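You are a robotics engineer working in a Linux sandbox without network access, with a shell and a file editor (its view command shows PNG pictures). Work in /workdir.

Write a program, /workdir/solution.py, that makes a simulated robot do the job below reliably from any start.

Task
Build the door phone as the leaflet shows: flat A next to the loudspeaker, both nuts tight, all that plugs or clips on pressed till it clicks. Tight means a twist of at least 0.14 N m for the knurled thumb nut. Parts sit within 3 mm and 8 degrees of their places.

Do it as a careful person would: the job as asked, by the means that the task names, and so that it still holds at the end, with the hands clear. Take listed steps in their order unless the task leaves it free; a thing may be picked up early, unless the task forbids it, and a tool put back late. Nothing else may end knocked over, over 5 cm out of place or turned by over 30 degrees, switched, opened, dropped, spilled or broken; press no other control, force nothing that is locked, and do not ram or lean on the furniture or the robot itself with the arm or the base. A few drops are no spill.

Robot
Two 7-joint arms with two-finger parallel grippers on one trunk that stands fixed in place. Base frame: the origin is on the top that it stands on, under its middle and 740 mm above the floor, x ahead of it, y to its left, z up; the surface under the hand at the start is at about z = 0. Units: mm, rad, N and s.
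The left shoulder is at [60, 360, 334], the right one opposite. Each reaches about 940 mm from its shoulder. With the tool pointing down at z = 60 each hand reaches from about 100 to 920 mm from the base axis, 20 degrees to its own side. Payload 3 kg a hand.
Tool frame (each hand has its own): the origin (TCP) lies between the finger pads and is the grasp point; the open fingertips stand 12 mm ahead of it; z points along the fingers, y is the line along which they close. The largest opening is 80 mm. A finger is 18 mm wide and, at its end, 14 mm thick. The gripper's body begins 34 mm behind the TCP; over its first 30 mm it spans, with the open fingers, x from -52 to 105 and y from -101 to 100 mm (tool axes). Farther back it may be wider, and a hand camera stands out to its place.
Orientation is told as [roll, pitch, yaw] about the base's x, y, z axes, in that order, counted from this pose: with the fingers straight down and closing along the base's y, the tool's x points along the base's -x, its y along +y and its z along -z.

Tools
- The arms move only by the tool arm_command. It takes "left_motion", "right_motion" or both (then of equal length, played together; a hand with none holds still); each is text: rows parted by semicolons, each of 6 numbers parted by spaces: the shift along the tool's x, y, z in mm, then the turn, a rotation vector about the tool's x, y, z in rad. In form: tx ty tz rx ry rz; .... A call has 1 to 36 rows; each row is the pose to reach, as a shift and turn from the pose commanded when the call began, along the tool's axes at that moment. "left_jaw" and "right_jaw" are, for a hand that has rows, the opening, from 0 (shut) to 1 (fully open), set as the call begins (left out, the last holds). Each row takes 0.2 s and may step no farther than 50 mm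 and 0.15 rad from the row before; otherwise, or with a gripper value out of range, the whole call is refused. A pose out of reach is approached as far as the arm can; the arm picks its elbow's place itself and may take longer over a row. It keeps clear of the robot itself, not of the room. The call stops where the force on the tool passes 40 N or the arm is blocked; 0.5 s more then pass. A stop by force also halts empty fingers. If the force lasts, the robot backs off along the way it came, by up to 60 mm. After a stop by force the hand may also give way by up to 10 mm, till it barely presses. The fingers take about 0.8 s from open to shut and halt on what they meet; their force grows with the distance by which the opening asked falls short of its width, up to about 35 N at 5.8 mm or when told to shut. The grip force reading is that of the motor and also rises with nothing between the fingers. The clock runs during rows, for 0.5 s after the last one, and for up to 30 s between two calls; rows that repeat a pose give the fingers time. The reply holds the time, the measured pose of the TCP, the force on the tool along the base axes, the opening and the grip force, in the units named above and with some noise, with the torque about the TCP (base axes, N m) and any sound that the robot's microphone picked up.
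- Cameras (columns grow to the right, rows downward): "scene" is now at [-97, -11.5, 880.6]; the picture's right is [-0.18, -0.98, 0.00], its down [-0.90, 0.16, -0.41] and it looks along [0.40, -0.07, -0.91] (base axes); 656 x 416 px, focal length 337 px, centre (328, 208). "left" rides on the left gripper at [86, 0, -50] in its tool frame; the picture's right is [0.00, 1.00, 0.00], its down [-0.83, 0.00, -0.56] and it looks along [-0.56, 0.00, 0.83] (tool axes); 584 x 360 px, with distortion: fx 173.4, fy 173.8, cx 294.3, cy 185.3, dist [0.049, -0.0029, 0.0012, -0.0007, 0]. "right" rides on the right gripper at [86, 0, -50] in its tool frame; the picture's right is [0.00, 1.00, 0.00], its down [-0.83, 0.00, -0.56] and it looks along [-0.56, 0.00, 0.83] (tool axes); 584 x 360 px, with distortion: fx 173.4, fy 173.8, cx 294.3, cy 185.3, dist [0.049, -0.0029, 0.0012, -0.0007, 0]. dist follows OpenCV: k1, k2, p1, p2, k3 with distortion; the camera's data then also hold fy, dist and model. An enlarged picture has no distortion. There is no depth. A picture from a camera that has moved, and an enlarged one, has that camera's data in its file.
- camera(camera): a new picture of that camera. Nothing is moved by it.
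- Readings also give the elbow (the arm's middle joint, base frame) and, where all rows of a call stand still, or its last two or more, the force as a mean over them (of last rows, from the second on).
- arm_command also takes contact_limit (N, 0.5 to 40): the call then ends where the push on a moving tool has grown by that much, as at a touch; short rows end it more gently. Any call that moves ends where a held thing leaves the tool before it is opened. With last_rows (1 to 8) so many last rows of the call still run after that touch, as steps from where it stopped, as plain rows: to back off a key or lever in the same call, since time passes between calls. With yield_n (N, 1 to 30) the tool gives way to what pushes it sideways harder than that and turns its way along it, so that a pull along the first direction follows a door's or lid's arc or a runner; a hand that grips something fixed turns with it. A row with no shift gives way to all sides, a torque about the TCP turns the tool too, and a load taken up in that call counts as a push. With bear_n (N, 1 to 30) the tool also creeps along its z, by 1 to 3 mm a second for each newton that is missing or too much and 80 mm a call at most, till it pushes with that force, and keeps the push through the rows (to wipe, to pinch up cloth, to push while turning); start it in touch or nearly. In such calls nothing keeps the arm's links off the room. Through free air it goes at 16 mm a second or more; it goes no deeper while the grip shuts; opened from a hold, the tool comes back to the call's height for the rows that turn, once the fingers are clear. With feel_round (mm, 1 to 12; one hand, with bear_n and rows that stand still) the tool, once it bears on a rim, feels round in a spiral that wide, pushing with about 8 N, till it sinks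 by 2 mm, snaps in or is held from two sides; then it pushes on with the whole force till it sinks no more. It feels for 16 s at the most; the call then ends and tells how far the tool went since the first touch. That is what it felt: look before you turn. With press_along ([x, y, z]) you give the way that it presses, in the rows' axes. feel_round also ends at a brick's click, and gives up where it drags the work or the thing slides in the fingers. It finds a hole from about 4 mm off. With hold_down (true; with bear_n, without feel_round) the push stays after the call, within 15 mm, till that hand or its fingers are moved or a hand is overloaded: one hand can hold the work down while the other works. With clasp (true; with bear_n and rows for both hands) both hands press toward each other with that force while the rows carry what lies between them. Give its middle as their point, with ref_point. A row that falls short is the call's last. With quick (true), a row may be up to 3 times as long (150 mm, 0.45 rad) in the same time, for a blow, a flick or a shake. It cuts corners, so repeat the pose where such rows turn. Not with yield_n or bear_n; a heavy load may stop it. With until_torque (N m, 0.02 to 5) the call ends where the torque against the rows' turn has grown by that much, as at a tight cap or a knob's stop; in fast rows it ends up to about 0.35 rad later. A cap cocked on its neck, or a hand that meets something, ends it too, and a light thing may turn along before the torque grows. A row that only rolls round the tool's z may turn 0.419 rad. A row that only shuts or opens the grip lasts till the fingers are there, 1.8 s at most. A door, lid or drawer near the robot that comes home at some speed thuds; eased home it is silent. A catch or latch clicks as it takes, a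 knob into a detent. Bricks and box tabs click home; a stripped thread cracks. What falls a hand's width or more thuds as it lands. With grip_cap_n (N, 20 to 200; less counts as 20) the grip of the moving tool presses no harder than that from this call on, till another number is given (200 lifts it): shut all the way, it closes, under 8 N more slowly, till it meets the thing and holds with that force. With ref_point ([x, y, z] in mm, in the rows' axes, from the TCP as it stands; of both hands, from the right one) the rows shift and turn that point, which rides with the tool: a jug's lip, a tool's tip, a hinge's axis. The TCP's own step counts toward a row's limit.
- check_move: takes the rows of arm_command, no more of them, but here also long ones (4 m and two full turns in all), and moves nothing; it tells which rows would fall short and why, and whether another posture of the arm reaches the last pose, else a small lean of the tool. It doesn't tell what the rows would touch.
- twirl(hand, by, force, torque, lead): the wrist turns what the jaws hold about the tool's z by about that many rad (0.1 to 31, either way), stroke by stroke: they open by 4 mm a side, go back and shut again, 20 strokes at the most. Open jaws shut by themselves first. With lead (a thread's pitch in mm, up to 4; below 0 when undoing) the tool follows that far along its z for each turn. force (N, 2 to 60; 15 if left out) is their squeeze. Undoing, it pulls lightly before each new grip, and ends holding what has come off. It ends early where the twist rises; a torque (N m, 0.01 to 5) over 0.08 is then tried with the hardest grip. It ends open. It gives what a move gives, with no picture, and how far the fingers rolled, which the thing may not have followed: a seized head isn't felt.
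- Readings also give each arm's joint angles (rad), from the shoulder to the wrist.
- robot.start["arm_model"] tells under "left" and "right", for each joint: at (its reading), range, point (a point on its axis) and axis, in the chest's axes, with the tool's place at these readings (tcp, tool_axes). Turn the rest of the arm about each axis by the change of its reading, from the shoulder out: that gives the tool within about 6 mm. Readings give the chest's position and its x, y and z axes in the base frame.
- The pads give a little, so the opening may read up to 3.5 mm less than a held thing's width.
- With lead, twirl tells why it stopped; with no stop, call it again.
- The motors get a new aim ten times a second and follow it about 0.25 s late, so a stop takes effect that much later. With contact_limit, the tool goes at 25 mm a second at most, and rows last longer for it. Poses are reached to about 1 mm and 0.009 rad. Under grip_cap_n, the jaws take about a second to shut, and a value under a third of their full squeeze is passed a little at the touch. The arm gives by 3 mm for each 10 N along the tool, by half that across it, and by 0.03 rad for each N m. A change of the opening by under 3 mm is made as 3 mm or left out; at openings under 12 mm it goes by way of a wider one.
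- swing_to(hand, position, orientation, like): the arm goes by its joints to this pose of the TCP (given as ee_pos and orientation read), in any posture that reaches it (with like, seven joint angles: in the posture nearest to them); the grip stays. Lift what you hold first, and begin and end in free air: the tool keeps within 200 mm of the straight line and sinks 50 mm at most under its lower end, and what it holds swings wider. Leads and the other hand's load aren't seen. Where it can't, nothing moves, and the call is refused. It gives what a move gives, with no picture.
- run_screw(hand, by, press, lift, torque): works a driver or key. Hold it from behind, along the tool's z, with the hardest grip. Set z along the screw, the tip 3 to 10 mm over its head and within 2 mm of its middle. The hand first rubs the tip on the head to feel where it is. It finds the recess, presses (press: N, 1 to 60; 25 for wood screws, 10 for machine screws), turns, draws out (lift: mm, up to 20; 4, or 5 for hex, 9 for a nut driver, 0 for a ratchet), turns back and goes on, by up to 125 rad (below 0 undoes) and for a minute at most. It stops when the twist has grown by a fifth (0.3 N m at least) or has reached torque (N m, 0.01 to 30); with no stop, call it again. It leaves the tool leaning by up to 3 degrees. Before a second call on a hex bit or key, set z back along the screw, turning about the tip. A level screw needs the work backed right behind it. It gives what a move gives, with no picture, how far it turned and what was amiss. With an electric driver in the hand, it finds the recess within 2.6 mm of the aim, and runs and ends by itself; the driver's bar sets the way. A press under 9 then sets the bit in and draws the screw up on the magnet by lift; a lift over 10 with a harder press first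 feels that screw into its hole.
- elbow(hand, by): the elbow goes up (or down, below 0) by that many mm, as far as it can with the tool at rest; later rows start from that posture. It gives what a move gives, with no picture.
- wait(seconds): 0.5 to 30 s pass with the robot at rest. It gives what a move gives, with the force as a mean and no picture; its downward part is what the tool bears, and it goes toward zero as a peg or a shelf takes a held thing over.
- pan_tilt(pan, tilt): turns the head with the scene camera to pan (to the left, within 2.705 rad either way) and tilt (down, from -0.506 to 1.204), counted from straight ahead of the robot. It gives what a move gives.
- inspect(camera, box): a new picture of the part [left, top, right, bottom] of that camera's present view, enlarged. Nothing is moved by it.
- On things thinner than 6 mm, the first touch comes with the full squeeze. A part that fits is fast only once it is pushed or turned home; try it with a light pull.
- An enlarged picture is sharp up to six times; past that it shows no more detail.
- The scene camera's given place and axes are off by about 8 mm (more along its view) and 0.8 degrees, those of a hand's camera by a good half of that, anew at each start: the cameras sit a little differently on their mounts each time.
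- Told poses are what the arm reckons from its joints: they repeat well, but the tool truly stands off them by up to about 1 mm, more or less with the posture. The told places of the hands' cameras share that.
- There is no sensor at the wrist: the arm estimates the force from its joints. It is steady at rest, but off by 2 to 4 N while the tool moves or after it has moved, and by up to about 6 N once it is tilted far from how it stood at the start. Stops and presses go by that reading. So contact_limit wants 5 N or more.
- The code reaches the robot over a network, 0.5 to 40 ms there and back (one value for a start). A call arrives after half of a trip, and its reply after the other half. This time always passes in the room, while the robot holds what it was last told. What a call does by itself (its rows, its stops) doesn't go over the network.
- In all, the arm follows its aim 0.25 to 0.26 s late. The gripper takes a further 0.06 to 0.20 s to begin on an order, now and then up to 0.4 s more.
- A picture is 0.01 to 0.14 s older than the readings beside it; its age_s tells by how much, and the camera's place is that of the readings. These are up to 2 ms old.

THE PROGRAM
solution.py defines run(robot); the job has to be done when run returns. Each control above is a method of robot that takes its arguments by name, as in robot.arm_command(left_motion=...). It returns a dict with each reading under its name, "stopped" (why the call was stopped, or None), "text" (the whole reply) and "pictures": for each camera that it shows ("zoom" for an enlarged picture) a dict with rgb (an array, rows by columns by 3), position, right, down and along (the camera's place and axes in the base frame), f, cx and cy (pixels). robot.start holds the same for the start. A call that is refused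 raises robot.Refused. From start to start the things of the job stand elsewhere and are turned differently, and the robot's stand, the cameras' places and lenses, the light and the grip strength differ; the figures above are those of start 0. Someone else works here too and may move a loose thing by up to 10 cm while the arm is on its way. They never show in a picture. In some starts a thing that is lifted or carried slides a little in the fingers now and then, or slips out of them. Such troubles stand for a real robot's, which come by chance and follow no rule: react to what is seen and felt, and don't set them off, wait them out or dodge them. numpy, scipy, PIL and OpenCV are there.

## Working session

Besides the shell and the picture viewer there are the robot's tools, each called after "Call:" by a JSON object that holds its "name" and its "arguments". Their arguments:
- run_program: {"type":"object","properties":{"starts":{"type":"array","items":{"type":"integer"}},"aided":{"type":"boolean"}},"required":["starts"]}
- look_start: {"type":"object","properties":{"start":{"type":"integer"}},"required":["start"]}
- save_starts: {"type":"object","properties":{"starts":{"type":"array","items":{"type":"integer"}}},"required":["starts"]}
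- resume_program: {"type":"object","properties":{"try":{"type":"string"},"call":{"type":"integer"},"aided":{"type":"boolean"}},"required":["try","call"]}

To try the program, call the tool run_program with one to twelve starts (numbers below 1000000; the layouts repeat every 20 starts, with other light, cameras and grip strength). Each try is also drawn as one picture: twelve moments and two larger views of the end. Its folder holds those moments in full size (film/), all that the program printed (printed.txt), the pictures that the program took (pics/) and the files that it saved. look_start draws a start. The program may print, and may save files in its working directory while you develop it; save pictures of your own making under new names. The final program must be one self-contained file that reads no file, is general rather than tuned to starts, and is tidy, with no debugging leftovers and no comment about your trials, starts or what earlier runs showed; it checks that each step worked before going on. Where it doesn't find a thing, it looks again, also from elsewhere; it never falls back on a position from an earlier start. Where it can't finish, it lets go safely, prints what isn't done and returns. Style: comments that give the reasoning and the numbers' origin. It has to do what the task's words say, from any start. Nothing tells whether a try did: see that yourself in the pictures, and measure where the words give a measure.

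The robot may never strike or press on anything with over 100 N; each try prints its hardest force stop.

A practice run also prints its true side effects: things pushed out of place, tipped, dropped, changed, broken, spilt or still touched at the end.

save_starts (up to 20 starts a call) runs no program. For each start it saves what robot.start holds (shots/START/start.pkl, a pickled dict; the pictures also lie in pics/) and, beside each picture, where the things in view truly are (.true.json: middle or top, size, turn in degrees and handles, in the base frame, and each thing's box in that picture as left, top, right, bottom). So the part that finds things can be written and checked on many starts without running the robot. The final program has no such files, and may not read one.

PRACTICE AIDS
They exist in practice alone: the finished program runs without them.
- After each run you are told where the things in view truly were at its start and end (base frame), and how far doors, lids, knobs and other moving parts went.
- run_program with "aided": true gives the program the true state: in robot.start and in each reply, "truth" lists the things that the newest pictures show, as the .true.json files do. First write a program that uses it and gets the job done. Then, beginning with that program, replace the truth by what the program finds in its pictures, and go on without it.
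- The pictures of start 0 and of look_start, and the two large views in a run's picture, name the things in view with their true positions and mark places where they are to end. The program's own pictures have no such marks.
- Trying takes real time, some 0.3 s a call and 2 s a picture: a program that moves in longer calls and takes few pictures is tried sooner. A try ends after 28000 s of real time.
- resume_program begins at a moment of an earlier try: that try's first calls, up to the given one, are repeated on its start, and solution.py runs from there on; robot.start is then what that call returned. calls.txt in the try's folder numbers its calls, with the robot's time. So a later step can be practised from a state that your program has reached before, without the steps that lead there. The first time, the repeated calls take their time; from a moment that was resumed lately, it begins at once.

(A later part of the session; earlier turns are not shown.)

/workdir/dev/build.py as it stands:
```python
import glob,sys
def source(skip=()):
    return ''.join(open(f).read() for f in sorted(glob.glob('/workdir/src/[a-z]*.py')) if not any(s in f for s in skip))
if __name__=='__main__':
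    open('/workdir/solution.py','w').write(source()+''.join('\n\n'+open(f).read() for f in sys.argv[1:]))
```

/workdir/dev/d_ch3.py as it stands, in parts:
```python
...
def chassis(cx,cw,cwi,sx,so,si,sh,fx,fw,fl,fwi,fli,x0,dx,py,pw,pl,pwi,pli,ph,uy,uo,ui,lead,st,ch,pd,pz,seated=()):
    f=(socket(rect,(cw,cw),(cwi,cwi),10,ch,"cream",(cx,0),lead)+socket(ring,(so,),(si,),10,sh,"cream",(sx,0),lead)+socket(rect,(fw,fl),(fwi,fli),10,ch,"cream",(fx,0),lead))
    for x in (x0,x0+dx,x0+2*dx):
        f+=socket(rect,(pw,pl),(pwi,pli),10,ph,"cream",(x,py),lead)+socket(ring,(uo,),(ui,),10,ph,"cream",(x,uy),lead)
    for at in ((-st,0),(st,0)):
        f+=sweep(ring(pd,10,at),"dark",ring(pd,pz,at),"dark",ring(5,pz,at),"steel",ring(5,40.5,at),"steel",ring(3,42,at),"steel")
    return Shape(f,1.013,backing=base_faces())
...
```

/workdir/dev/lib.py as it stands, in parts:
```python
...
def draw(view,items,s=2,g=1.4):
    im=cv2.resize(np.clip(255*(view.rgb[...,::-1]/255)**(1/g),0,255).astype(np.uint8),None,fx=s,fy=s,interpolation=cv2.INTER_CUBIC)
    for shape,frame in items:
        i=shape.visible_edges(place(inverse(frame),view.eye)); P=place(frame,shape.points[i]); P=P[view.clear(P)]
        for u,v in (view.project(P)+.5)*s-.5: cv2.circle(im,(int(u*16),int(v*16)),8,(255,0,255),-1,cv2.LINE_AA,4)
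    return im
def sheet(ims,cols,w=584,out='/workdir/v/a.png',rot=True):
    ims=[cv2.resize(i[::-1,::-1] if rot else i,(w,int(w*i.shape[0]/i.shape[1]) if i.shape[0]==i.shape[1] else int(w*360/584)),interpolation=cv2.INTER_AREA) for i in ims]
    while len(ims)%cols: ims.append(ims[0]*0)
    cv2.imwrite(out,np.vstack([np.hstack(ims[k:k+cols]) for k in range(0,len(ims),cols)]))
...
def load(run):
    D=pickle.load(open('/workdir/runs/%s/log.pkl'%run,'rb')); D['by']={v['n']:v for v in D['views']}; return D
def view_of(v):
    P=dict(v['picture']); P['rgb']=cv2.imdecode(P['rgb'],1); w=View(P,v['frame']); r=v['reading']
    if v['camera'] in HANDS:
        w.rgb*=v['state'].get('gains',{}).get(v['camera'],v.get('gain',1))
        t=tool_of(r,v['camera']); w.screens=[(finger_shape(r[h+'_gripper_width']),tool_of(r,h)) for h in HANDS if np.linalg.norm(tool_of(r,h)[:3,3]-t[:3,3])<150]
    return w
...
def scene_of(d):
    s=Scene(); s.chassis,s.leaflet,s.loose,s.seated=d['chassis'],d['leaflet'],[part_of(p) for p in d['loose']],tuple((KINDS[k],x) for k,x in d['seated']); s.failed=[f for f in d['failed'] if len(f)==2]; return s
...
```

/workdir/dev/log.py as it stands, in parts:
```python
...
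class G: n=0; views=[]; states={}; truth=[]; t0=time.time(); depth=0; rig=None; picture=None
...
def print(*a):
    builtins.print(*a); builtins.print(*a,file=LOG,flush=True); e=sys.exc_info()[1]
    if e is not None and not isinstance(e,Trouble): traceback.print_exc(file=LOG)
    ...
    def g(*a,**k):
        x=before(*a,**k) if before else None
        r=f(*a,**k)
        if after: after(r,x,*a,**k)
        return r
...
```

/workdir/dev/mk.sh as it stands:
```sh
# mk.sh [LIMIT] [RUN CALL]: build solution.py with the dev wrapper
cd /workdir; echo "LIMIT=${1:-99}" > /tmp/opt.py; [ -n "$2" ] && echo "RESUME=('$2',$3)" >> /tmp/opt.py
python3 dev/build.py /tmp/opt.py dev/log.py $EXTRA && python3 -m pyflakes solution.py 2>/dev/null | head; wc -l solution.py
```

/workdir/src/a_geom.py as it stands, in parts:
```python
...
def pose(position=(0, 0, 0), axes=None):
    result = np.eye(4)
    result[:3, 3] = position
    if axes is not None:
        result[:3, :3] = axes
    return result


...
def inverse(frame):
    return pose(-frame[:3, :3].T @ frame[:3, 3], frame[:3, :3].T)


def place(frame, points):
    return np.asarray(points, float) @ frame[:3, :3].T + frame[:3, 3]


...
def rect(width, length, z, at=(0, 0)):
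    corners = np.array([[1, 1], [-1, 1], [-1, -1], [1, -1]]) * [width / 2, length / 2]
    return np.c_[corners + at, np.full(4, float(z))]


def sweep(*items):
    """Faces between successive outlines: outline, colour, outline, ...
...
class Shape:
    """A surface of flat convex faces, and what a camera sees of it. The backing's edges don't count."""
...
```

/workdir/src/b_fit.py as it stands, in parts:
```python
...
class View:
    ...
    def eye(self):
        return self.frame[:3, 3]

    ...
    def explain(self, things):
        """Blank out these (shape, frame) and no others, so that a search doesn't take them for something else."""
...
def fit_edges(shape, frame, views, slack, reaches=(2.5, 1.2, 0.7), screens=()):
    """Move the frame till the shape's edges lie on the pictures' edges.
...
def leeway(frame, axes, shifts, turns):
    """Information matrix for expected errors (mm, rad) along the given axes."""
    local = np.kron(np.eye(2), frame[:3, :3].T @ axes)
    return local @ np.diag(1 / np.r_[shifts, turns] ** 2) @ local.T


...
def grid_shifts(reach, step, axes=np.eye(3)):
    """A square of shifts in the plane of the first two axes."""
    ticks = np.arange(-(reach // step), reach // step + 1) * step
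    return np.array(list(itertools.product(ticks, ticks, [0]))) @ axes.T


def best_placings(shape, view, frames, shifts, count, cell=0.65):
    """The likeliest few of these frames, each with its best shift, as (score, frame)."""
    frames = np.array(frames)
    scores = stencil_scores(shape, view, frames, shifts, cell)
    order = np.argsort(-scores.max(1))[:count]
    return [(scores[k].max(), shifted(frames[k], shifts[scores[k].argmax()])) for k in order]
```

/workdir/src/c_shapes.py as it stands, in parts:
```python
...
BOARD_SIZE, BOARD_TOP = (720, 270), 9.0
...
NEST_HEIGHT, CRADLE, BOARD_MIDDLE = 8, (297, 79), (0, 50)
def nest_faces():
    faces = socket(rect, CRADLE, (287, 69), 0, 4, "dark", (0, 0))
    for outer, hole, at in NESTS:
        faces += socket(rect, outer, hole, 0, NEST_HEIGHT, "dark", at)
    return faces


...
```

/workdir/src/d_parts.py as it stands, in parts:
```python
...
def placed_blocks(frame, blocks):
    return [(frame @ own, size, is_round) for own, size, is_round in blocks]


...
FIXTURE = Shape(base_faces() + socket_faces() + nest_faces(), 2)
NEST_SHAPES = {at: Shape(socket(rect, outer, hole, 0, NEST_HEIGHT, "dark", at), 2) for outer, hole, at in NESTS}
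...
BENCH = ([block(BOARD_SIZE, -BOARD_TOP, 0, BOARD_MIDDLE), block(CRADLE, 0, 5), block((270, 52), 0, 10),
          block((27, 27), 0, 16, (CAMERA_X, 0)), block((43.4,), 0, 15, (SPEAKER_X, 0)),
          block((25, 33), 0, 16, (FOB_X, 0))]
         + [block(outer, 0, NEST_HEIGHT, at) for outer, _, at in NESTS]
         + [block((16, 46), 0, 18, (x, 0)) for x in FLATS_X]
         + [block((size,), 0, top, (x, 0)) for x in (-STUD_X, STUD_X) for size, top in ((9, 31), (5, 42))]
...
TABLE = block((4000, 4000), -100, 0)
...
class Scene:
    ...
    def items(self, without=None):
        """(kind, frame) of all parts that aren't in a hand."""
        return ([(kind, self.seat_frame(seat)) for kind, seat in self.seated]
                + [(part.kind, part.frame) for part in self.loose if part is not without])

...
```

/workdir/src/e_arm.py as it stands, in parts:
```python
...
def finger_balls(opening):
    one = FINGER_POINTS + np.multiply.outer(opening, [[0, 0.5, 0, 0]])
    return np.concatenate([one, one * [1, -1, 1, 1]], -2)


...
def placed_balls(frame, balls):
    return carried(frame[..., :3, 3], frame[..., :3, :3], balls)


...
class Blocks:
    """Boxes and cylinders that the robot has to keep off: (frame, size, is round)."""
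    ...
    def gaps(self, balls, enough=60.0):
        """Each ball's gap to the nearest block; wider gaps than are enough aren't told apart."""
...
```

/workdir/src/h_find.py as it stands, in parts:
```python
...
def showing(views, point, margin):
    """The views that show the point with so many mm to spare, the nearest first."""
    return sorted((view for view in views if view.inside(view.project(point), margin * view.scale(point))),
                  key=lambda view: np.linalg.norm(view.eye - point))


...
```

```bash
cd /workdir && cat src/i_plan.py | sed -n '1,125p'
```

```text
# ---------------------------------------------------------------------------
# Planning: how to take a part so that it can go where it belongs
# ---------------------------------------------------------------------------

SPINS = np.array([pose(axes=axes) for axes in about(2, np.arange(24) * np.pi / 12)])
STEEPEST = np.radians(50)  # lean of the hand; beyond it the gripper's body comes down on the table
LEAST_GAP = 1.2  # mm; the arm and the pictures are good to about 1 mm together
LET_GO = 4.0  # mm by which the jaws open to let go; smaller changes aren't made exactly
NO_WAY = np.inf, None


@functools.lru_cache(maxsize=None)
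def holds(kind):
    """The ways to hold a part, as arrays: the tool in the part's frame, the width, and how poor the hold is.

    A round part's holds may be spun about its axis; they are listed once.
    """
    tools, widths, costs = [], [], []
    sides, depths = np.array(list(itertools.product((0, -3, 3, -6, 6, -8, 8, -10, 10, -11.5, 11.5),
                                                    (6, 7, 8, 8.5, 9.5, 11, 12.5, 14.5, 17, 24)))).T
    for number, ((frame, size, is_round), axis) in enumerate(kind.grips):
        half, by_wall = np.divide(size, 2), is_round and axis == 1
        # A round wall needs 2.5 mm of pad on either side of the line that it touches.
        half[0] = 2.5 if by_wall else half[0]
        face = np.array(list(itertools.product(*([0] if k == axis else np.arange(0.25 - extent, extent, 0.5)
                                                 for k, extent in enumerate(half)))))
        if is_round and not by_wall:
            face = face[np.hypot(face[:, 0], face[:, 1]) < half[0]]
        for closing in np.eye(3)[axis] * ([[1]] if by_wall and not kind.symmetry else [[1], [-1]]):
            for angle in np.arange(1 if is_round and not by_wall else 24) * np.pi / 12:
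                axes = frame_along(turn(closing * angle) @ np.eye(3)[axis - 1], closing)
                x, _, z = (face @ axes).T
                tips = z.min() + depths
                touched = (np.abs(x - sides[:, None]) < 9) & (z < tips[:, None]) & (z > tips[:, None] - 18)
                area = touched.sum(1) / 4
                if by_wall:
                    lines = touched.reshape(len(tips), 10, -1).sum(2) / 2
                    area = np.where(lines.min(1) >= 3, 7 * lines.mean(1), 0)
                for k in np.flatnonzero(area >= 40):
                    tools.append(frame @ pose(axes @ [sides[k], 0, tips[k] - FINGERTIP], axes))
                    widths.append(size[axis])
                    costs.append(3 * shortfall(area[k], 100 if by_wall else 160) + 0.04 * abs(sides[k]) + 0.15 * number)
    tools, widths, costs = np.array(tools), np.array(widths, float), np.array(costs)
    # The fingers may touch nothing of the part but the faces that they take.
    own, deeper = Blocks(kind.blocks), tools @ pose(EZ)
    free = ((own.gap(placed_balls(deeper, finger_balls(widths + 1)), 2) > 0.4)
            & (own.gap(placed_balls(deeper, GRIPPER_BODY), 2) > 1))
    return tools[free], widths[free], costs[free]


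def outline(kind):
    return as_balls(kind.shape.points[::len(kind.shape.points) // 40])


def lean(tools):
    return np.arccos(np.clip(-tools[..., 2, 2], -1, 1))


def spins(kind):
    return SPINS if kind.symmetry == 0 else SPINS[:1]


def spun_toward(kind, frame, direction):
    """A round part's frame, spun so that its x comes nearest to that direction."""
    x, y, _ = direction @ frame[:3, :3]
    return frame @ pose(axes=about(2, np.arctan2(y, x))) if kind.symmetry == 0 else frame


def cheapest(costs, finish, patience=400, floor=0.1):
    """The best (total, result) of finish(k) -> (more cost, result), tried in the order of the costs.

    floor is about the least that finish adds.
    """
    best = NO_WAY
    for k in np.argsort(costs)[:patience]:
        if costs[k] >= best[0] - floor:
            break
        more, result = finish(k)
        best = min(best, (costs[k] + more, result), key=lambda option: option[0])
    return best


def remembered(method):
    """Keeps a planner's answers, for poses that agree to a few millimetres and degrees."""
    @functools.wraps(method)
    def lookup(self, *arguments):
        key = (method, *(tuple(np.round(a[:3] * [9, 9, 9, 0.07] + 0.13).ravel()) if isinstance(a, np.ndarray) else a
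                         for a in arguments))
        if key not in self.answers:
            self.answers[key] = method(self, *arguments)
        return self.answers[key]
    return lookup


@dataclass
class Pick:
    """A way to take a part. tool and hold are the hand's pose in the part's frame, before and after the jaws shut.

    spin is the turn of a round part's frame about its axis that they go with.
    """

    hand: str
    spin: np.ndarray
    tool: np.ndarray
    hold: np.ndarray
    width: float
    opening: float


class Planner:
    """Weighs the ways to get one part to one seat. A cost of 1 is a noticeable drawback."""

    def __init__(self, rig, part, seat):
        self.rig, self.scene, self.part, self.kind, self.seat = rig, rig.scene, part, part.kind, seat
        self.room = Blocks(self.scene.blocks(without=part))
        self.answers = {}

    @remembered
    def reach(self, hand, tool):
        """The cost of swinging to above a pose and coming down to it."""
        above, joints = self.rig.posture(hand, raised(tool, SWING_HEIGHT), self.room)
        if above == np.inf:
            return above
```

```bash
cd /workdir/dev && export OPENBLAS_NUM_THREADS=1 && python3 - <<'E'
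from lib import *
for run,n,stop in (('037_start53',188,[291.7,-356.8,24.]),('037_start54',307,[403,-148.9,29.2])):
    D=load(run); v=D['by'][n]; st=D['states'][min(k for k in D['states'] if k>n)]; sc=scene_of(v['state'])
    h,t=st['failed'][-1]; op=v['reading']['left_gripper_width']
    room=Blocks(placed_blocks(sc.chassis,BENCH)+[TABLE])
    for name,T in (('target',t),('stop',pose(stop,t[:3,:3]))):
        for o in (op,op-1.4):
            b=placed_balls(T,finger_balls(o)); g=room.gaps(b); print(run,name,o,g.min().round(2),b[g.argmin()].round(1),finger_balls(o)[g.argmin()])
    print(sc.chassis[:3,3], np.degrees(np.arctan2(sc.chassis[1,0],sc.chassis[0,0])), [ (t['name'],t['centre'],t['yaw']) for t in v['truth'] if 'push' not in t['name']][:6])
    w=view_of(v); im=draw(w,[(FIXTURE,sc.chassis)],2); cv2.imwrite('/workdir/v/%s.png'%run,im[::-1,::-1])
a=np.hstack([cv2.resize(cv2.imread('/workdir/v/%s.png'%r),(800,493)) for r in ('037_start53','037_start54')]); cv2.imwrite('/workdir/v/a.png',a)
E
sed -n '/def picks\|def pick\b/,$p' ../src/i_plan.py | head -90
```

```text
037_start53 target 32.9 1.39 [ 275.7 -330.4    5.4    0. ] [  9.   -30.45  12.     0.  ]
037_start53 target 31.5 1.52 [ 278.1 -328.6   10.6    0. ] [  9.   -30.75   6.     0.  ]
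037_start53 stop 32.9 0.88 [ 277.3 -329.9    9.1    0. ] [  9.   -30.45  12.     0.  ]
037_start53 stop 31.5 1.47 [ 277.7 -330.5    9.1    0. ] [  9.   -29.75  12.     0.  ]
[290.6   31.     8.65] -89.90745026203685 [('round loudspeaker', [291.0, 79.0, 27.0], -131.0), ('red name plate', [293.0, -355.0, 7.0], 10.0), ('yellow name plate', [319.0, -194.0, 22.0], -47.0), ('teal name plate', [440.0, -152.0, 22.0], -159.0), ('door phone cover', [420.0, 64.0, 24.0], -92.0), ('camera module', [290.0, 120.0, 35.0], -90.0)]
037_start54 target 21.4 1.49 [ 376.5 -154.6   17.7    0. ] [  9.  -25.7   6.    0. ]
037_start54 target 20.0 2.06 [ 377.1 -154.3   17.7    0. ] [  9. -25.   6.   0.]
037_start54 stop 21.4 2.25 [ 377.3 -154.6   17.2    0. ] [  9.  -24.7  12.    0. ]
037_start54 stop 20.0 2.84 [ 377.9 -154.2   17.2    0. ] [  9. -24.  12.   0.]
[340.11  29.48   9.14] -90.01259447665117 [('round loudspeaker', [341.0, 78.0, 27.0], -30.0), ('red name plate', [350.0, 38.0, 33.0], -89.0), ('yellow name plate', [350.0, 5.0, 33.0], -90.0), ('teal name plate', [350.0, -26.0, 33.0], -90.0), ('door phone cover', [475.0, 30.0, 24.0], -90.0), ('camera module', [341.0, 120.0, 35.0], -90.0)]
    def picks(self):
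        """Every way to take the part where it lies, the arms aside: costs and (hold's number, spin, tool, opening)."""
        kind, frame = self.kind, self.part.frame
        tools, widths, costs = holds(kind)
        # Spun so that a round part that lies has holds that close level.
        up = EZ if abs(frame[2, 2]) < 0.99 else self.scene.chassis[:3, 0]
        turns = inverse(frame) @ spun_toward(kind, frame, up) @ spins(kind)
        spin, index = np.nonzero(lean(frame @ turns[:, None] @ tools) < STEEPEST)
        frames, widths = frame @ turns[spin], widths[index]
        costs = costs[index] + 2 * lean(frames @ tools[index]) ** 2
        all_costs, options = [], []
        # The jaws square a part that they meet 5 degrees askew, which may gain room beside the leaflet.
        for roll, spare, drawback in ((0, 12, 0), (0, 7, 0.3), (0, 4.5, 0.9), (-0.09, 9, 1), (0.09, 9, 1)):
            rolled, openings = tools[index] @ pose(axes=turn(EX * roll)), np.minimum(widths + spare, FULL_OPENING)
            for batch in np.array_split(np.arange(len(index)), len(index) // 400 + 1):
                if len(batch):
                    crowding = self.crowding(frames[batch] @ rolled[batch], (openings[batch], widths[batch]))
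                    for k, cost in zip(batch[np.isfinite(crowding)], crowding[np.isfinite(crowding)]):
                        all_costs.append(costs[k] + cost + drawback)
                        options.append((index[k], turns[spin[k]], rolled[k], openings[k]))
        return np.array(all_costs), options

    def setbacks(self, hand, tools):
        """The cost of being like picks that failed: within about 25 mm and 25 degrees, the more so with the same hand."""
        return sum((1 + (hand == other)) * np.exp(-(((tools - failed)[:, :3] / [0.6, 0.6, 0.6, 25]) ** 2).sum((1, 2)))
                   for other, failed in self.scene.failed)

    @remembered
    def onward(self, way, hand, index):
        """The cost of going on in that way with one of the listed holds."""
        tools, widths, _ = holds(self.kind)
        return way(hand, tools[index], widths[index])[0]

    def pick(self, only_to_move=False):
        """The best pick: one that can be seated at once, else one to hand over, else one to put it elsewhere."""
        self.room = Blocks(self.scene.blocks(without=self.part))
        costs, options = self.picks()
        if not options:
            return None
        listed, widths, _ = holds(self.kind)
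        tools = self.part.frame @ np.array([spin @ tool for _, spin, tool, _ in options])
        # A hand that is there already saves a swing, the more so if it needn't turn.
        near = {hand: np.linalg.norm(self.rig.tool(hand)[:3, 3] - self.part.middle) < 220 for hand in HANDS}
        turns = {hand: np.linalg.norm(tools[:, :3, :3] - self.rig.tool(hand)[:3, :3], axis=(1, 2)) for hand in HANDS}
        costs = np.concatenate([costs + (0.15 * turns[hand] if near[hand] else 0.6) + self.setbacks(hand, tools)
                                for hand in HANDS])
        best = NO_WAY
        ways = (self.seating, 0, 0.2), (self.handing, 1, 3.5), (self.setting_down, 8, 0.6)
        for way, extra, floor in ways[2 * only_to_move:]:
            def finish(k):
                hand, (index, spin, tool, opening) = list(HANDS)[k // len(options)], options[k % len(options)]
                # Holds from above are seated, holds from the side or from below handed over.
                if way == (self.seating if lean(listed[index]) > STEEPEST else self.handing):
                    return NO_WAY
                cost = self.reach(hand, tools[k % len(options)])
                cost += self.onward(way, hand, index) if cost < np.inf else 0
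                return cost, Pick(hand, spin, tool, listed[index], widths[index], opening)
            if best[0] > extra + floor:
                best = min(best, cheapest(costs + extra, finish, len(costs), floor), key=lambda option: option[0])
        return best[1]
```

View /workdir/v/a.png

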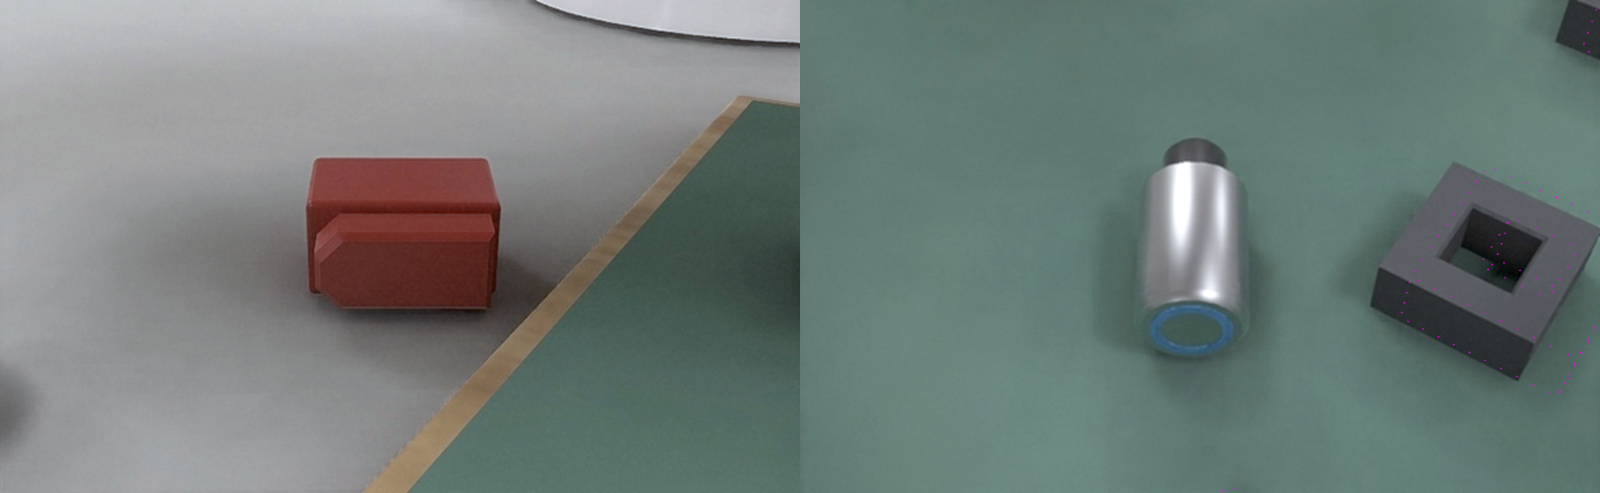

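```bash
cd /workdir/dev && export OPENBLAS_NUM_THREADS=1 && sed -n '95,131p' ../src/c_shapes.py; grep -n "^def track" -A22 ../src/*.py | cut -d- -f3- | cut -c1-160; cat > t13.py <<'E'
from lib import *
for run in sys.argv[1:]:
    D=load(run); out=[]
    for v in D['views']:
        if v['n']<60 or v['camera']=='scene' or v['state']['held'] : continue
        sc=scene_of(v['state']); w=None
        for at,shape in NEST_SHAPES.items():
            p=place(sc.chassis,[*at,8])
            if np.linalg.norm(p-v['point'])>70: continue
            w=w or view_of(v)
            if not showing([w],p,12) or any(np.linalg.norm((q.middle-p)[:2])<15 for q in sc.loose): continue
            w.explain(w.screens); fr=best_placings(shape,w,[sc.chassis],grid_shifts(8,.7),1)[0][1]
            fit=fit_edges(shape,fr,[w],leeway(fr,np.eye(3),[3,3,.1],[.0001]*3))
            if fit.found>.5: out.append('%d%s%s%s'%(v['n'],v['camera'][0],at,(place(inverse(sc.chassis),place(fit.frame,[*at,8]))-[*at,8])[:2].round(1)))
    print(run,' '.join(out[:14]))
E
python3 t13.py 037_start54 037_start53 037_start46 037_start50 037_start51
```

```text
    # Grooves set the end wall off from the side walls.
    end_wall = np.array([[-32.5 - DECAL, y, z] for y, z in ((29.7, 0), (-29.7, 0), (-29.5, 52), (29.5, 52))])
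    return (sweep(low, "dark", high) + [(high[strip], "dark") for strip in strips]
            + [(low[strip[::-1]], "dark") for strip in strips] + [(end_wall, "dark")])


# The board's nests for the parts, as (outer size, hole, place), and the chassis' cradle; in the chassis' frame.
NESTS = ([((30, 38), (19, 27), (-315, -20)), ((32, 32), (21, 21), (-250, -20))]
         + [((20, 20), (8.5, 8.5), (x, 25)) for x in (190, 245, 300)]
         + [((23, 35), (12, 24), (x, -35)) for x in (190, 245, 300)])
NEST_HEIGHT, CRADLE, BOARD_MIDDLE = 8, (297, 79), (0, 50)


def nest_faces():
    faces = socket(rect, CRADLE, (287, 69), 0, 4, "dark", (0, 0))
    for outer, hole, at in NESTS:
        faces += socket(rect, outer, hole, 0, NEST_HEIGHT, "dark", at)
    return faces


# The leaflet is a sheet that leans back at 60 degrees; its frame lies on the table, in the sheet's plane.
LEAFLET_SIZE, LEAFLET_SHEET = (420, 300), pose(axes=turn(EX * np.pi / 3))


def leaflet_faces():
    """The sheet, and the boldest patches in its drawing of the finished phone."""
    faces = [(rect(*LEAFLET_SIZE, 0, (0, 155)), "white"), (rect(182, 42, DECAL, (100, 50)), "grey"),
             (rect(18, 27, 2 * DECAL, (160, 50)), "dark"), (ring(16, 2 * DECAL, (42, 50)), "glass")]
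    faces += [(rect(10, 18, 2 * DECAL, (x, 55.5)), colour) for x, colour in ((95, "red"), (116, "yellow"), (136, "teal"))]
    return [(place(LEAFLET_SHEET, corners), colour) for corners, colour in faces]


# The strokes of the word FLAT on a name plate, in mm along and across the line of text.
LETTERING = np.array([[-9.9, -2, -9.9, 2], [-9.9, 1.85, -7.3, 1.85], [-9.9, -0.15, -7.4, -0.15],
                      [-6, -2, -6, 2], [-6, -1.85, -3.4, -1.85],
                      [-2.5, -2, -0.85, 2], [-0.85, 2, 0.8, -2], [-1.9, -0.75, 0.2, -0.75],
                      [1.4, 1.85, 4.6, 1.85], [3, -2, 3, 2]])
../src/g_setup.py:16:def track(shape, frame, view, reach, height=0.5):
    """Find a level thing again within so many mm to the side and in height."""
    cell = max(0.65, reach / 45)
    lifts = np.arange(-(height // 2.5), height // 2.5 + 1) * 2.5
    turns = np.arange(-(reach // (4 * cell)), reach // (4 * cell) + 1) * 0.011 * cell
    frames = [shifted(yawed(frame, angle), lift * EZ) for angle in turns for lift in lifts]
    slack = leeway(frame, np.eye(3), [3, 3, height], [0.003 * height, 0.003 * height, 0.02])
    starts = [frame] + [start for _, start in best_placings(shape, view, frames, grid_shifts(reach, 1.25 * cell), 3, cell)]
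    return max((fit_edges(shape, start, [view], slack) for start in starts), key=lambda fit: fit.found)


def spot(shape, view, guess, reach):
    """The best (score, frame) for a big level thing within reach (x, y) of a guess and turned by up to 17 degrees."""
    found = []
    for x, y in itertools.product(*(np.arange(-extent, extent + 1, 70) for extent in reach)):
        frames = [shifted(yawed(guess, angle), [x, y, 0]) for angle in np.arange(-0.3, 0.31, 0.03)]
        found += best_placings(shape, view, frames, grid_shifts(36, 2), 1, cell=1.0)
    return max(found, key=lambda item: item[0])


def find_bench(rig):
    """The chassis and the leaflet behind it as the scene camera sees them, good to about 15 mm."""
    scene, ahead = rig.scene, pose([340, 0, BOARD_TOP], turn(-EZ * np.pi / 2))
037_start54 160l(245, 25)[-0.8  5.6] 160l(300, 25)[-0.9  5.7] 162l(245, 25)[-0.3  5.8] 162l(300, 25)[-1.   5.9] 305l(190, 25)[-0.6  4.6] 316l(245, 25)[-1.3  5.1] 316l(245, -35)[-0.8 -0.2] 379r(190, 25)[-1.   3.1] 384l(190, 25)[-1.1  4.1] 422r(245, 25)[-1.2  4.4] 422r(300, 25)[-1.4  4.4] 422r(190, -35)[-1.3 -0.3] 422r(245, -35)[-1.1 -0.4] 422r(300, -35)[-1.  -0.3]
037_start53 245l(190, 25)[1.1 5.2] 245l(245, 25)[1.  5.3] 245l(245, -35)[1.1 0.8] 247l(190, 25)[1.6 5. ] 247l(245, 25)[0.9 5. ] 354l(245, 25)[0.8 5.3] 354l(300, 25)[0.7 5.3] 403l(300, -35)[0.8 0.5]
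037_start46 78r(190, 25)[-0.5  4.4] 78r(245, 25)[-0.3  4.4] 80r(190, 25)[-0.2  4.4] 614l(300, 25)[-1.7  5.8] 614l(300, -35)[-1.5 -0. ]
037_start50 161l(300, 25)[0.2 4.1] 161l(300, -35)[ 0.  -1.6] 167l(300, 25)[-0.3  4.3] 225l(190, 25)[0.9 5.3] 225l(190, -35)[0.7 0.1] 227l(190, -35)[0.7 0. ]
037_start51 161l(300, 25)[0.9 6. ] 226l(190, 25)[-0.4  5.3] 226l(245, 25)[-0.4  5.6] 226l(190, -35)[-0.2 -0.4] 226l(245, -35)[-0.2 -0.4] 229l(190, 25)[-0.3  4.6] 229l(190, -35)[-0.2 -0.7] 372l(245, 25)[0.8 6.2] 372l(300, 25)[0.9 6.2] 372l(300, -35)[1.  0.6] 374l(300, 25)[1.6 5.9]
```

```bash
cd /workdir/dev && export OPENBLAS_NUM_THREADS=1 && sed -i 's/(x, 25)) for x in (190, 245, 300)\]/(x, 30)) for x in (190, 245, 300)]/' ../src/c_shapes.py && bash mk.sh 99 >/dev/null; grep -n "BOARD_SIZE\b.*=\|BOARD_TOP\b.*=" ../src/*.py; cat > t13.py <<'E'
from lib import *
import collections
O=collections.defaultdict(list)
W,H=BOARD_SIZE
edges={}
for name,c,s in (('x+',(W/2-30,50),(60,H)),('x-',(-W/2+30,50),(60,H)),('y+',(0,50+H/2-30),(W,60)),('y-',(0,50-H/2+30),(W,60))): edges[name]=c,s
BOARD=Shape(sweep(rect(W,H,-BOARD_TOP,BOARD_MIDDLE),'green',rect(W,H,0,BOARD_MIDDLE),'green'),2)
for run in sys.argv[1:]:
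    D=load(run)
    for v in D['views']:
        if v['n']<60 or v['camera']=='scene' or v['state']['held'] : continue
        sc=scene_of(v['state']); w=None
        for at,shape in NEST_SHAPES.items():
            p=place(sc.chassis,[*at,8])
            if np.linalg.norm(p-v['point'])>90 or np.linalg.norm(v['frame'][:3,3]-p)>260: continue
            w=w or view_of(v)
            if not showing([w],p,12) or any(np.linalg.norm((q.middle-p)[:2])<15 for q in sc.loose): continue
            w.explain(w.screens); fr=best_placings(shape,w,[sc.chassis],grid_shifts(8,.7),1)[0][1]
            fit=fit_edges(shape,fr,[w],leeway(fr,np.eye(3),[3,3,.1],[.0001]*3))
            if fit.found>.5: O[at].append(np.r_[(place(inverse(sc.chassis),place(fit.frame,[*at,8]))-[*at,8])[:2],fit.found])
for k,x in O.items(): print(k,len(x),np.median(x,0),np.std(x,0))
E
python3 t13.py 037_start5{0,1,2,3,4} 037_start4{4,6,9}
```

```text
../src/c_shapes.py:11:BOARD_SIZE, BOARD_TOP = (720, 270), 9.0
(300, 30) 14 [0.12 0.39 0.57] [0.96 0.74 0.06]
(300, -35) 4 [0.44 0.26 0.53] [1.01 0.86 0.03]
(190, -35) 8 [ 0.67 -0.17  0.57] [0.41 0.41 0.06]
(190, 30) 16 [-0.23 -0.4   0.58] [0.96 0.96 0.03]
(245, 30) 15 [0.47 0.34 0.55] [0.84 0.58 0.03]
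(245, -35) 6 [-0.48 -0.37  0.54] [1.32 0.58 0.04]
```

```bash
cd /workdir/dev && export OPENBLAS_NUM_THREADS=1 && cat > t14.py <<'E'
from lib import *
W,H=BOARD_SIZE
BOARD=Shape(sweep(rect(W,H,-BOARD_TOP,BOARD_MIDDLE),'green',rect(W,H,0,BOARD_MIDDLE),'green'),2)
FX=Shape(nest_faces(),1)
ims=[]
targets=[(-315,-20),(-250,-20),(360,-85),(-360,185),(360,185),(-360,-85)]
best={}
for run in sys.argv[1:]:
    D=load(run)
    for v in D['views']:
        if v['n']<60 or v['camera']=='scene': continue
        sc=scene_of(v['state'])
        for at in targets:
            p=place(sc.chassis,[*at,4]); d=np.linalg.norm((p-v['point'])[:2])+np.linalg.norm(v['frame'][:3,3]-p)/5
            if at[1]==-20 and any(np.linalg.norm((q.middle-p)[:2])<15 for q in sc.loose): d+=20
            if d<best.get(at,(1e9,))[0]:
                w=view_of(v)
                if showing([w],p,8): best[at]=(d,run,v['n'],draw(w,[(FX,sc.chassis),(BOARD,sc.chassis)],2))
for at,b in best.items(): print(at,b[:3]); ims.append(b[3])
sheet(ims,2,800)
E
python3 t14.py 037_start5{0,1,2,3,4} 037_start4{4,6,9}
```

```text
(-250, -20) (np.float64(74.09120377765657), '037_start44', 62)
(360, -85) (np.float64(48.06479480027335), '037_start51', 554)
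(-315, -20) (np.float64(48.26100778813524), '037_start53', 153)
(360, 185) (np.float64(120.91460739024214), '037_start51', 400)
(-360, 185) (np.float64(90.2616291687211), '037_start50', 578)
(-360, -85) (np.float64(115.80837629042824), '037_start53', 153)
```

View /workdir/v/a.png

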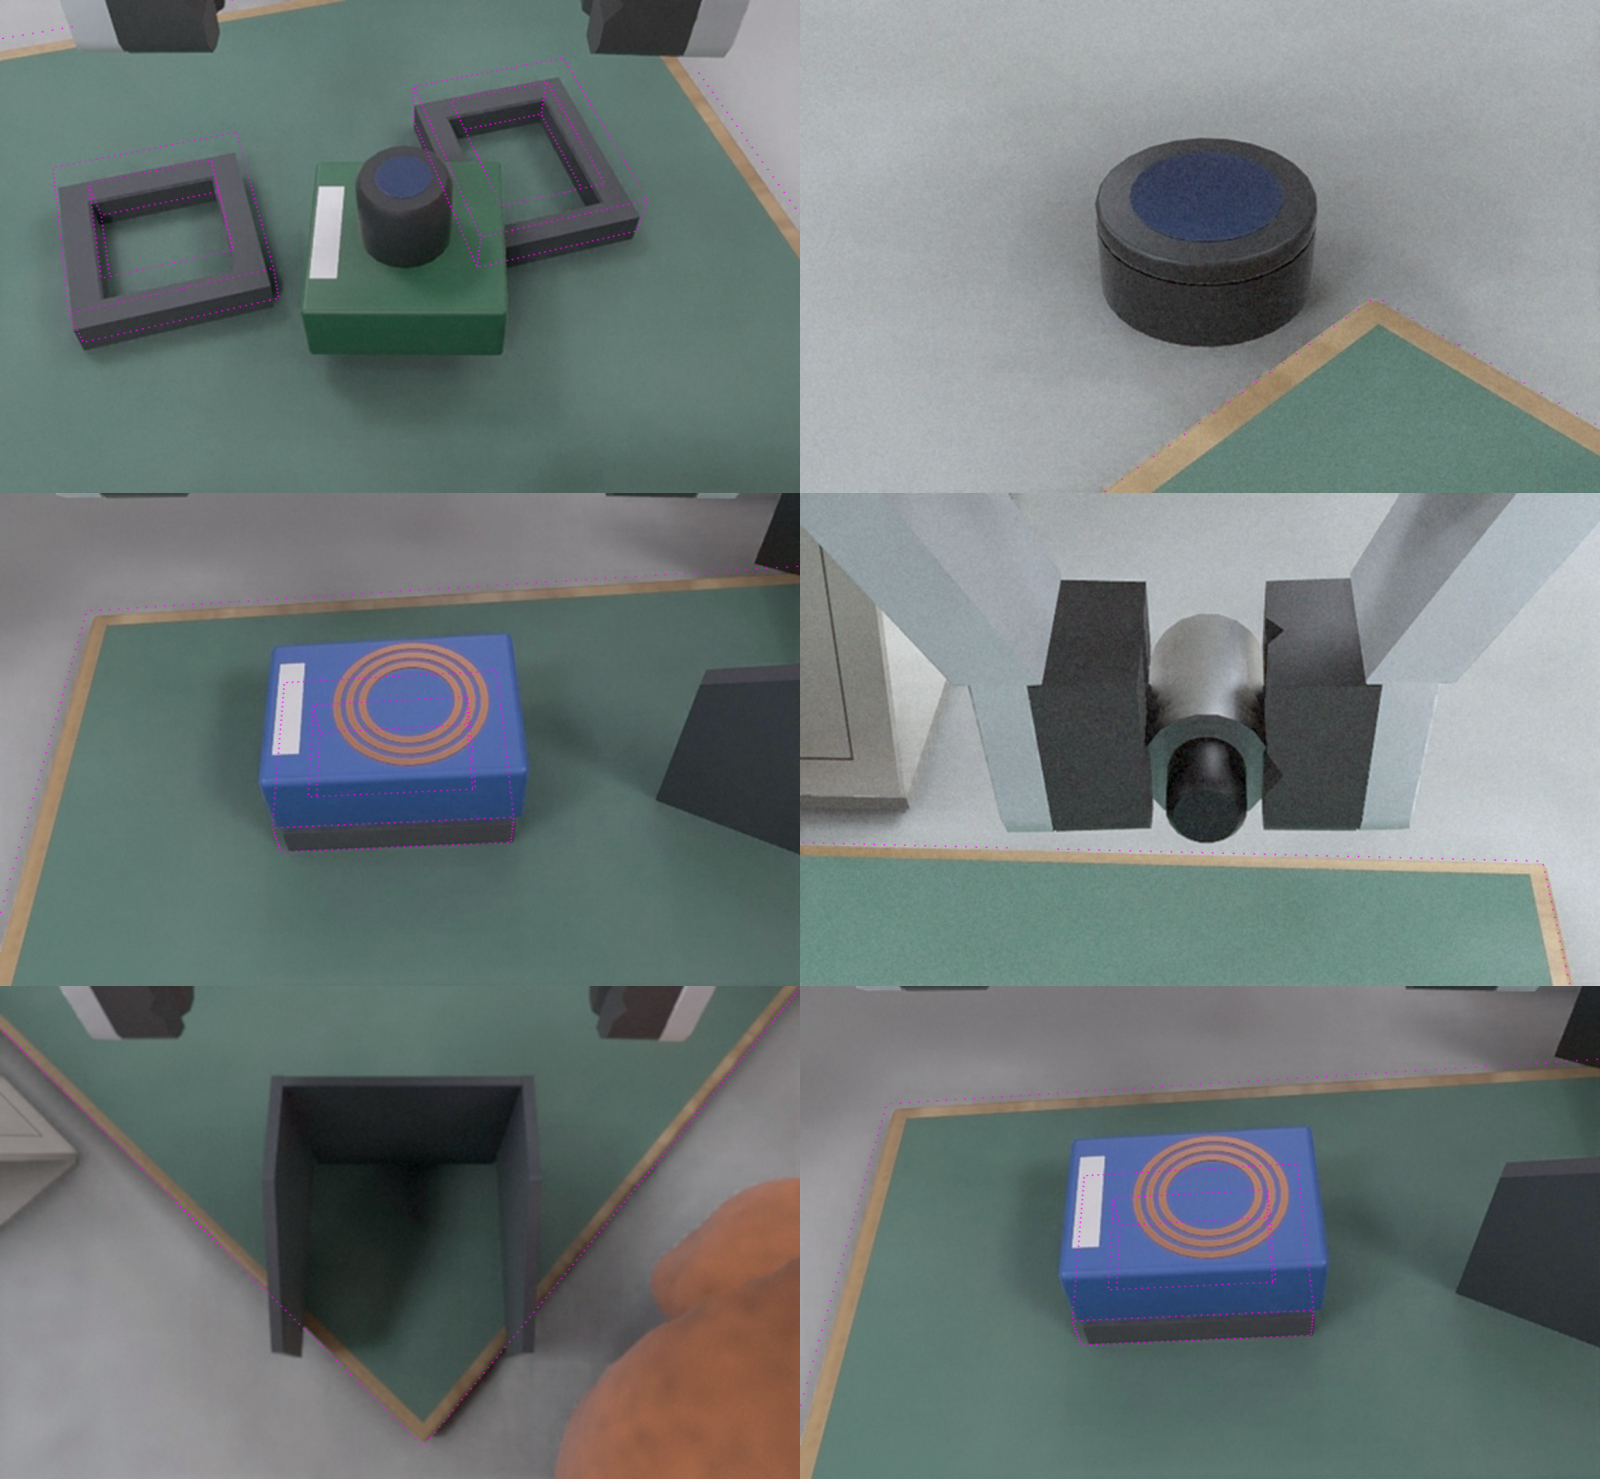

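```bash
cd /workdir && python3 - <<'E'
import glob,json,collections
C=collections.defaultdict(collections.Counter)
for s in range(20):
    f=glob.glob('shots/%d/pics/*scene*.true.json'%s)
    if not f: print('no',s); continue
    T=json.load(open(f[0])); T=T if isinstance(T,list) else T.get('things',T)
    for t in T:
        C[t['name'].rstrip('0123456789 ')][(round(t.get('tilt',0)/5)*5,round(t['centre'][2]) if 'centre' in t else None)]+=1
for k,v in C.items(): print(k,sorted(v.items()))
E
sed -n '/^def stencil(/,/^def best_placings/p' src/b_fit.py; sed -n '/^def push_faces/,/^def /p' src/c_shapes.py
```

```text
round loudspeaker [((0, 17), 20)]
red name plate [((0, 13), 4), ((0, 22), 9), ((5, 22), 3), ((90, 7), 3)]
teal name plate [((0, 22), 15), ((0, 23), 5)]
door phone cover [((0, 24), 20)]
camera module [((0, 15), 9), ((0, 24), 6), ((0, 25), 1), ((25, 17), 1), ((25, 19), 1), ((35, 19), 1), ((45, 17), 1)]
fob reader [((0, 10), 8), ((0, 19), 5), ((0, 20), 1), ((5, 19), 1), ((10, 11), 1), ((25, 14), 1), ((35, 13), 1), ((35, 15), 1), ((40, 13), 1)]
steel bell push [((90, 6), 1), ((90, 7), 6), ((90, 15), 23), ((90, 16), 20)]
knurled thumb nut [((0, 17), 40)]
lens bezel [((0, 6), 14), ((0, 15), 5), ((30, 12), 1)]
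rain hood [((0, 35), 19), ((10, 33), 1)]
door phone leaflet [((0, 133), 20)]
green job board [((0, 9), 20)]
door phone chassis [((0, 30), 7)]
yellow name plate [((0, 13), 7), ((0, 22), 7), ((5, 22), 2), ((90, 7), 2)]
orange t-shirt [((0, 46), 2)]
def stencil(shape, sight_line):
    """What to expect of a shape from that side.

    Returns marks on its edges, on its faces and just outside its outline; the edges' tangents;
    and for the other marks the map to read: the paint that a face has and its surroundings lack.
    """
    toward = SIGHT_LINES[sight_line]
    eye = shape.middle + toward * max(300, 3 * shape.radius)
    index = shape.visible_edges(eye)
    points, tangents = shape.points[index], shape.tangents[index]
    aside = np.cross(tangents, unit(eye - points))
    length, aside = shape.weights[index] * np.linalg.norm(aside, axis=1), unit(aside)
    left, right = (shape.colours_seen(eye, points + way * 0.25 * aside) for way in (-1, 1))
    edges = picked(length * np.where(faint(left, right), 0.2, 1), EDGE_MARKS)
    rim = picked(length * (left != right) * np.where((left == "") | (right == ""), 1, 0.01), RIM_MARKS)
    outside = points[rim] + aside[rim] * np.where(left[rim] == "", -2.5, 2.5)[:, None]

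    axes = frame_along(toward, EY)
    flat = (shape.corners - shape.middle) @ axes
    grid = np.stack(np.meshgrid(*np.linspace(flat.min(0), flat.max(0), 36).T[:2], 0), -1).reshape(-1, 3)
    rays = shape.middle + grid @ axes.T - eye
    share, face = shape.hits(eye, eye + rays)
    hit = np.isfinite(share) & (shape.colours[face] != UNKNOWN)
    surface, paints = eye + rays[hit] * share[hit, None], shape.colours[face[hit]]
    # A small patch of its own paint tells more than its area would suggest.
    _, group, area = np.unique(paints, return_inverse=True, return_counts=True)
    order = np.argsort(group, kind="stable")
    faces = order[picked(area[group[order]] ** -0.5, FACE_MARKS)]
    paints = np.r_[paints[faces], np.where(left == "", right, left)[rim]]
    return (np.vstack([shape.apparent(index[edges], eye), surface[faces], outside]), tangents[edges],
            np.array([PAINT_MAP.get(paint, PAINT_MAP["chrome"]) for paint in paints]))


def stencil_scores(shape, view, frames, shifts, cell):
    """How well the picture bears out each frame (rows) after each shift (columns), up to about 1."""
    axes, origins = frames[:, :3, :3], frames[:, None, :3, 3]
    middle = (axes @ shape.middle).mean(0) + origins.mean((0, 1))
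    lines = ((view.eye - middle) @ axes @ SIGHT_LINES.T).argmax(1)
    marks, tangents, paints = (np.array(x) for x in zip(*(stencil(shape, line) for line in lines)))
    marks = marks @ np.swapaxes(axes, 1, 2) + origins
    pixels = view.project(marks)
    along = view.project(marks[:, :EDGE_MARKS] + tangents @ np.swapaxes(axes, 1, 2)) - pixels[:, :EDGE_MARKS]
    ways = np.round(np.arctan2(-along[..., 0], along[..., 1]) / np.pi * EDGE_WAYS).astype(int) % EDGE_WAYS

    maps, shrink = view.cues(middle, cell)
    _, height, width = maps.shape
    cells = np.round((pixels + 0.5) * shrink - 0.5).astype(int) + MARGIN
    cells = np.clip(cells, MARGIN // 2, np.array([width, height]) - 1 - MARGIN // 2)
    steps = np.round((view.project(middle + shifts) - view.project(middle)) * shrink).astype(int)
    steps = np.clip(steps, -MARGIN // 2, MARGIN // 2) @ [1, width]
    places = (np.c_[ways, paints] * height * width + cells @ [1, width]).T
    scores = np.zeros((len(frames), len(shifts)), np.float32)
    for group, weight in zip(np.split(places, [EDGE_MARKS, EDGE_MARKS + FACE_MARKS]), (0.5, 0.5, -0.25)):
        total = np.zeros(scores.shape, np.uint16)
        for column in group:
            total += maps.ravel().take(column[:, None] + steps)
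        scores += total * np.float32(weight / 255 / len(group))
    return scores


def grid_shifts(reach, step, axes=np.eye(3)):
    """A square of shifts in the plane of the first two axes."""
    ticks = np.arange(-(reach // step), reach // step + 1) * step
    return np.array(list(itertools.product(ticks, ticks, [0]))) @ axes.T


def best_placings(shape, view, frames, shifts, count, cell=0.65):
def push_faces():
    return sweep("dark", ring(6, 0), "dark", ring(8, 1), "dark", ring(8, 7), "chrome", ring(13, 7), "chrome",
                 ring(13, 25), "chrome", ring(11, 26), UNKNOWN)


def cover_faces():
```

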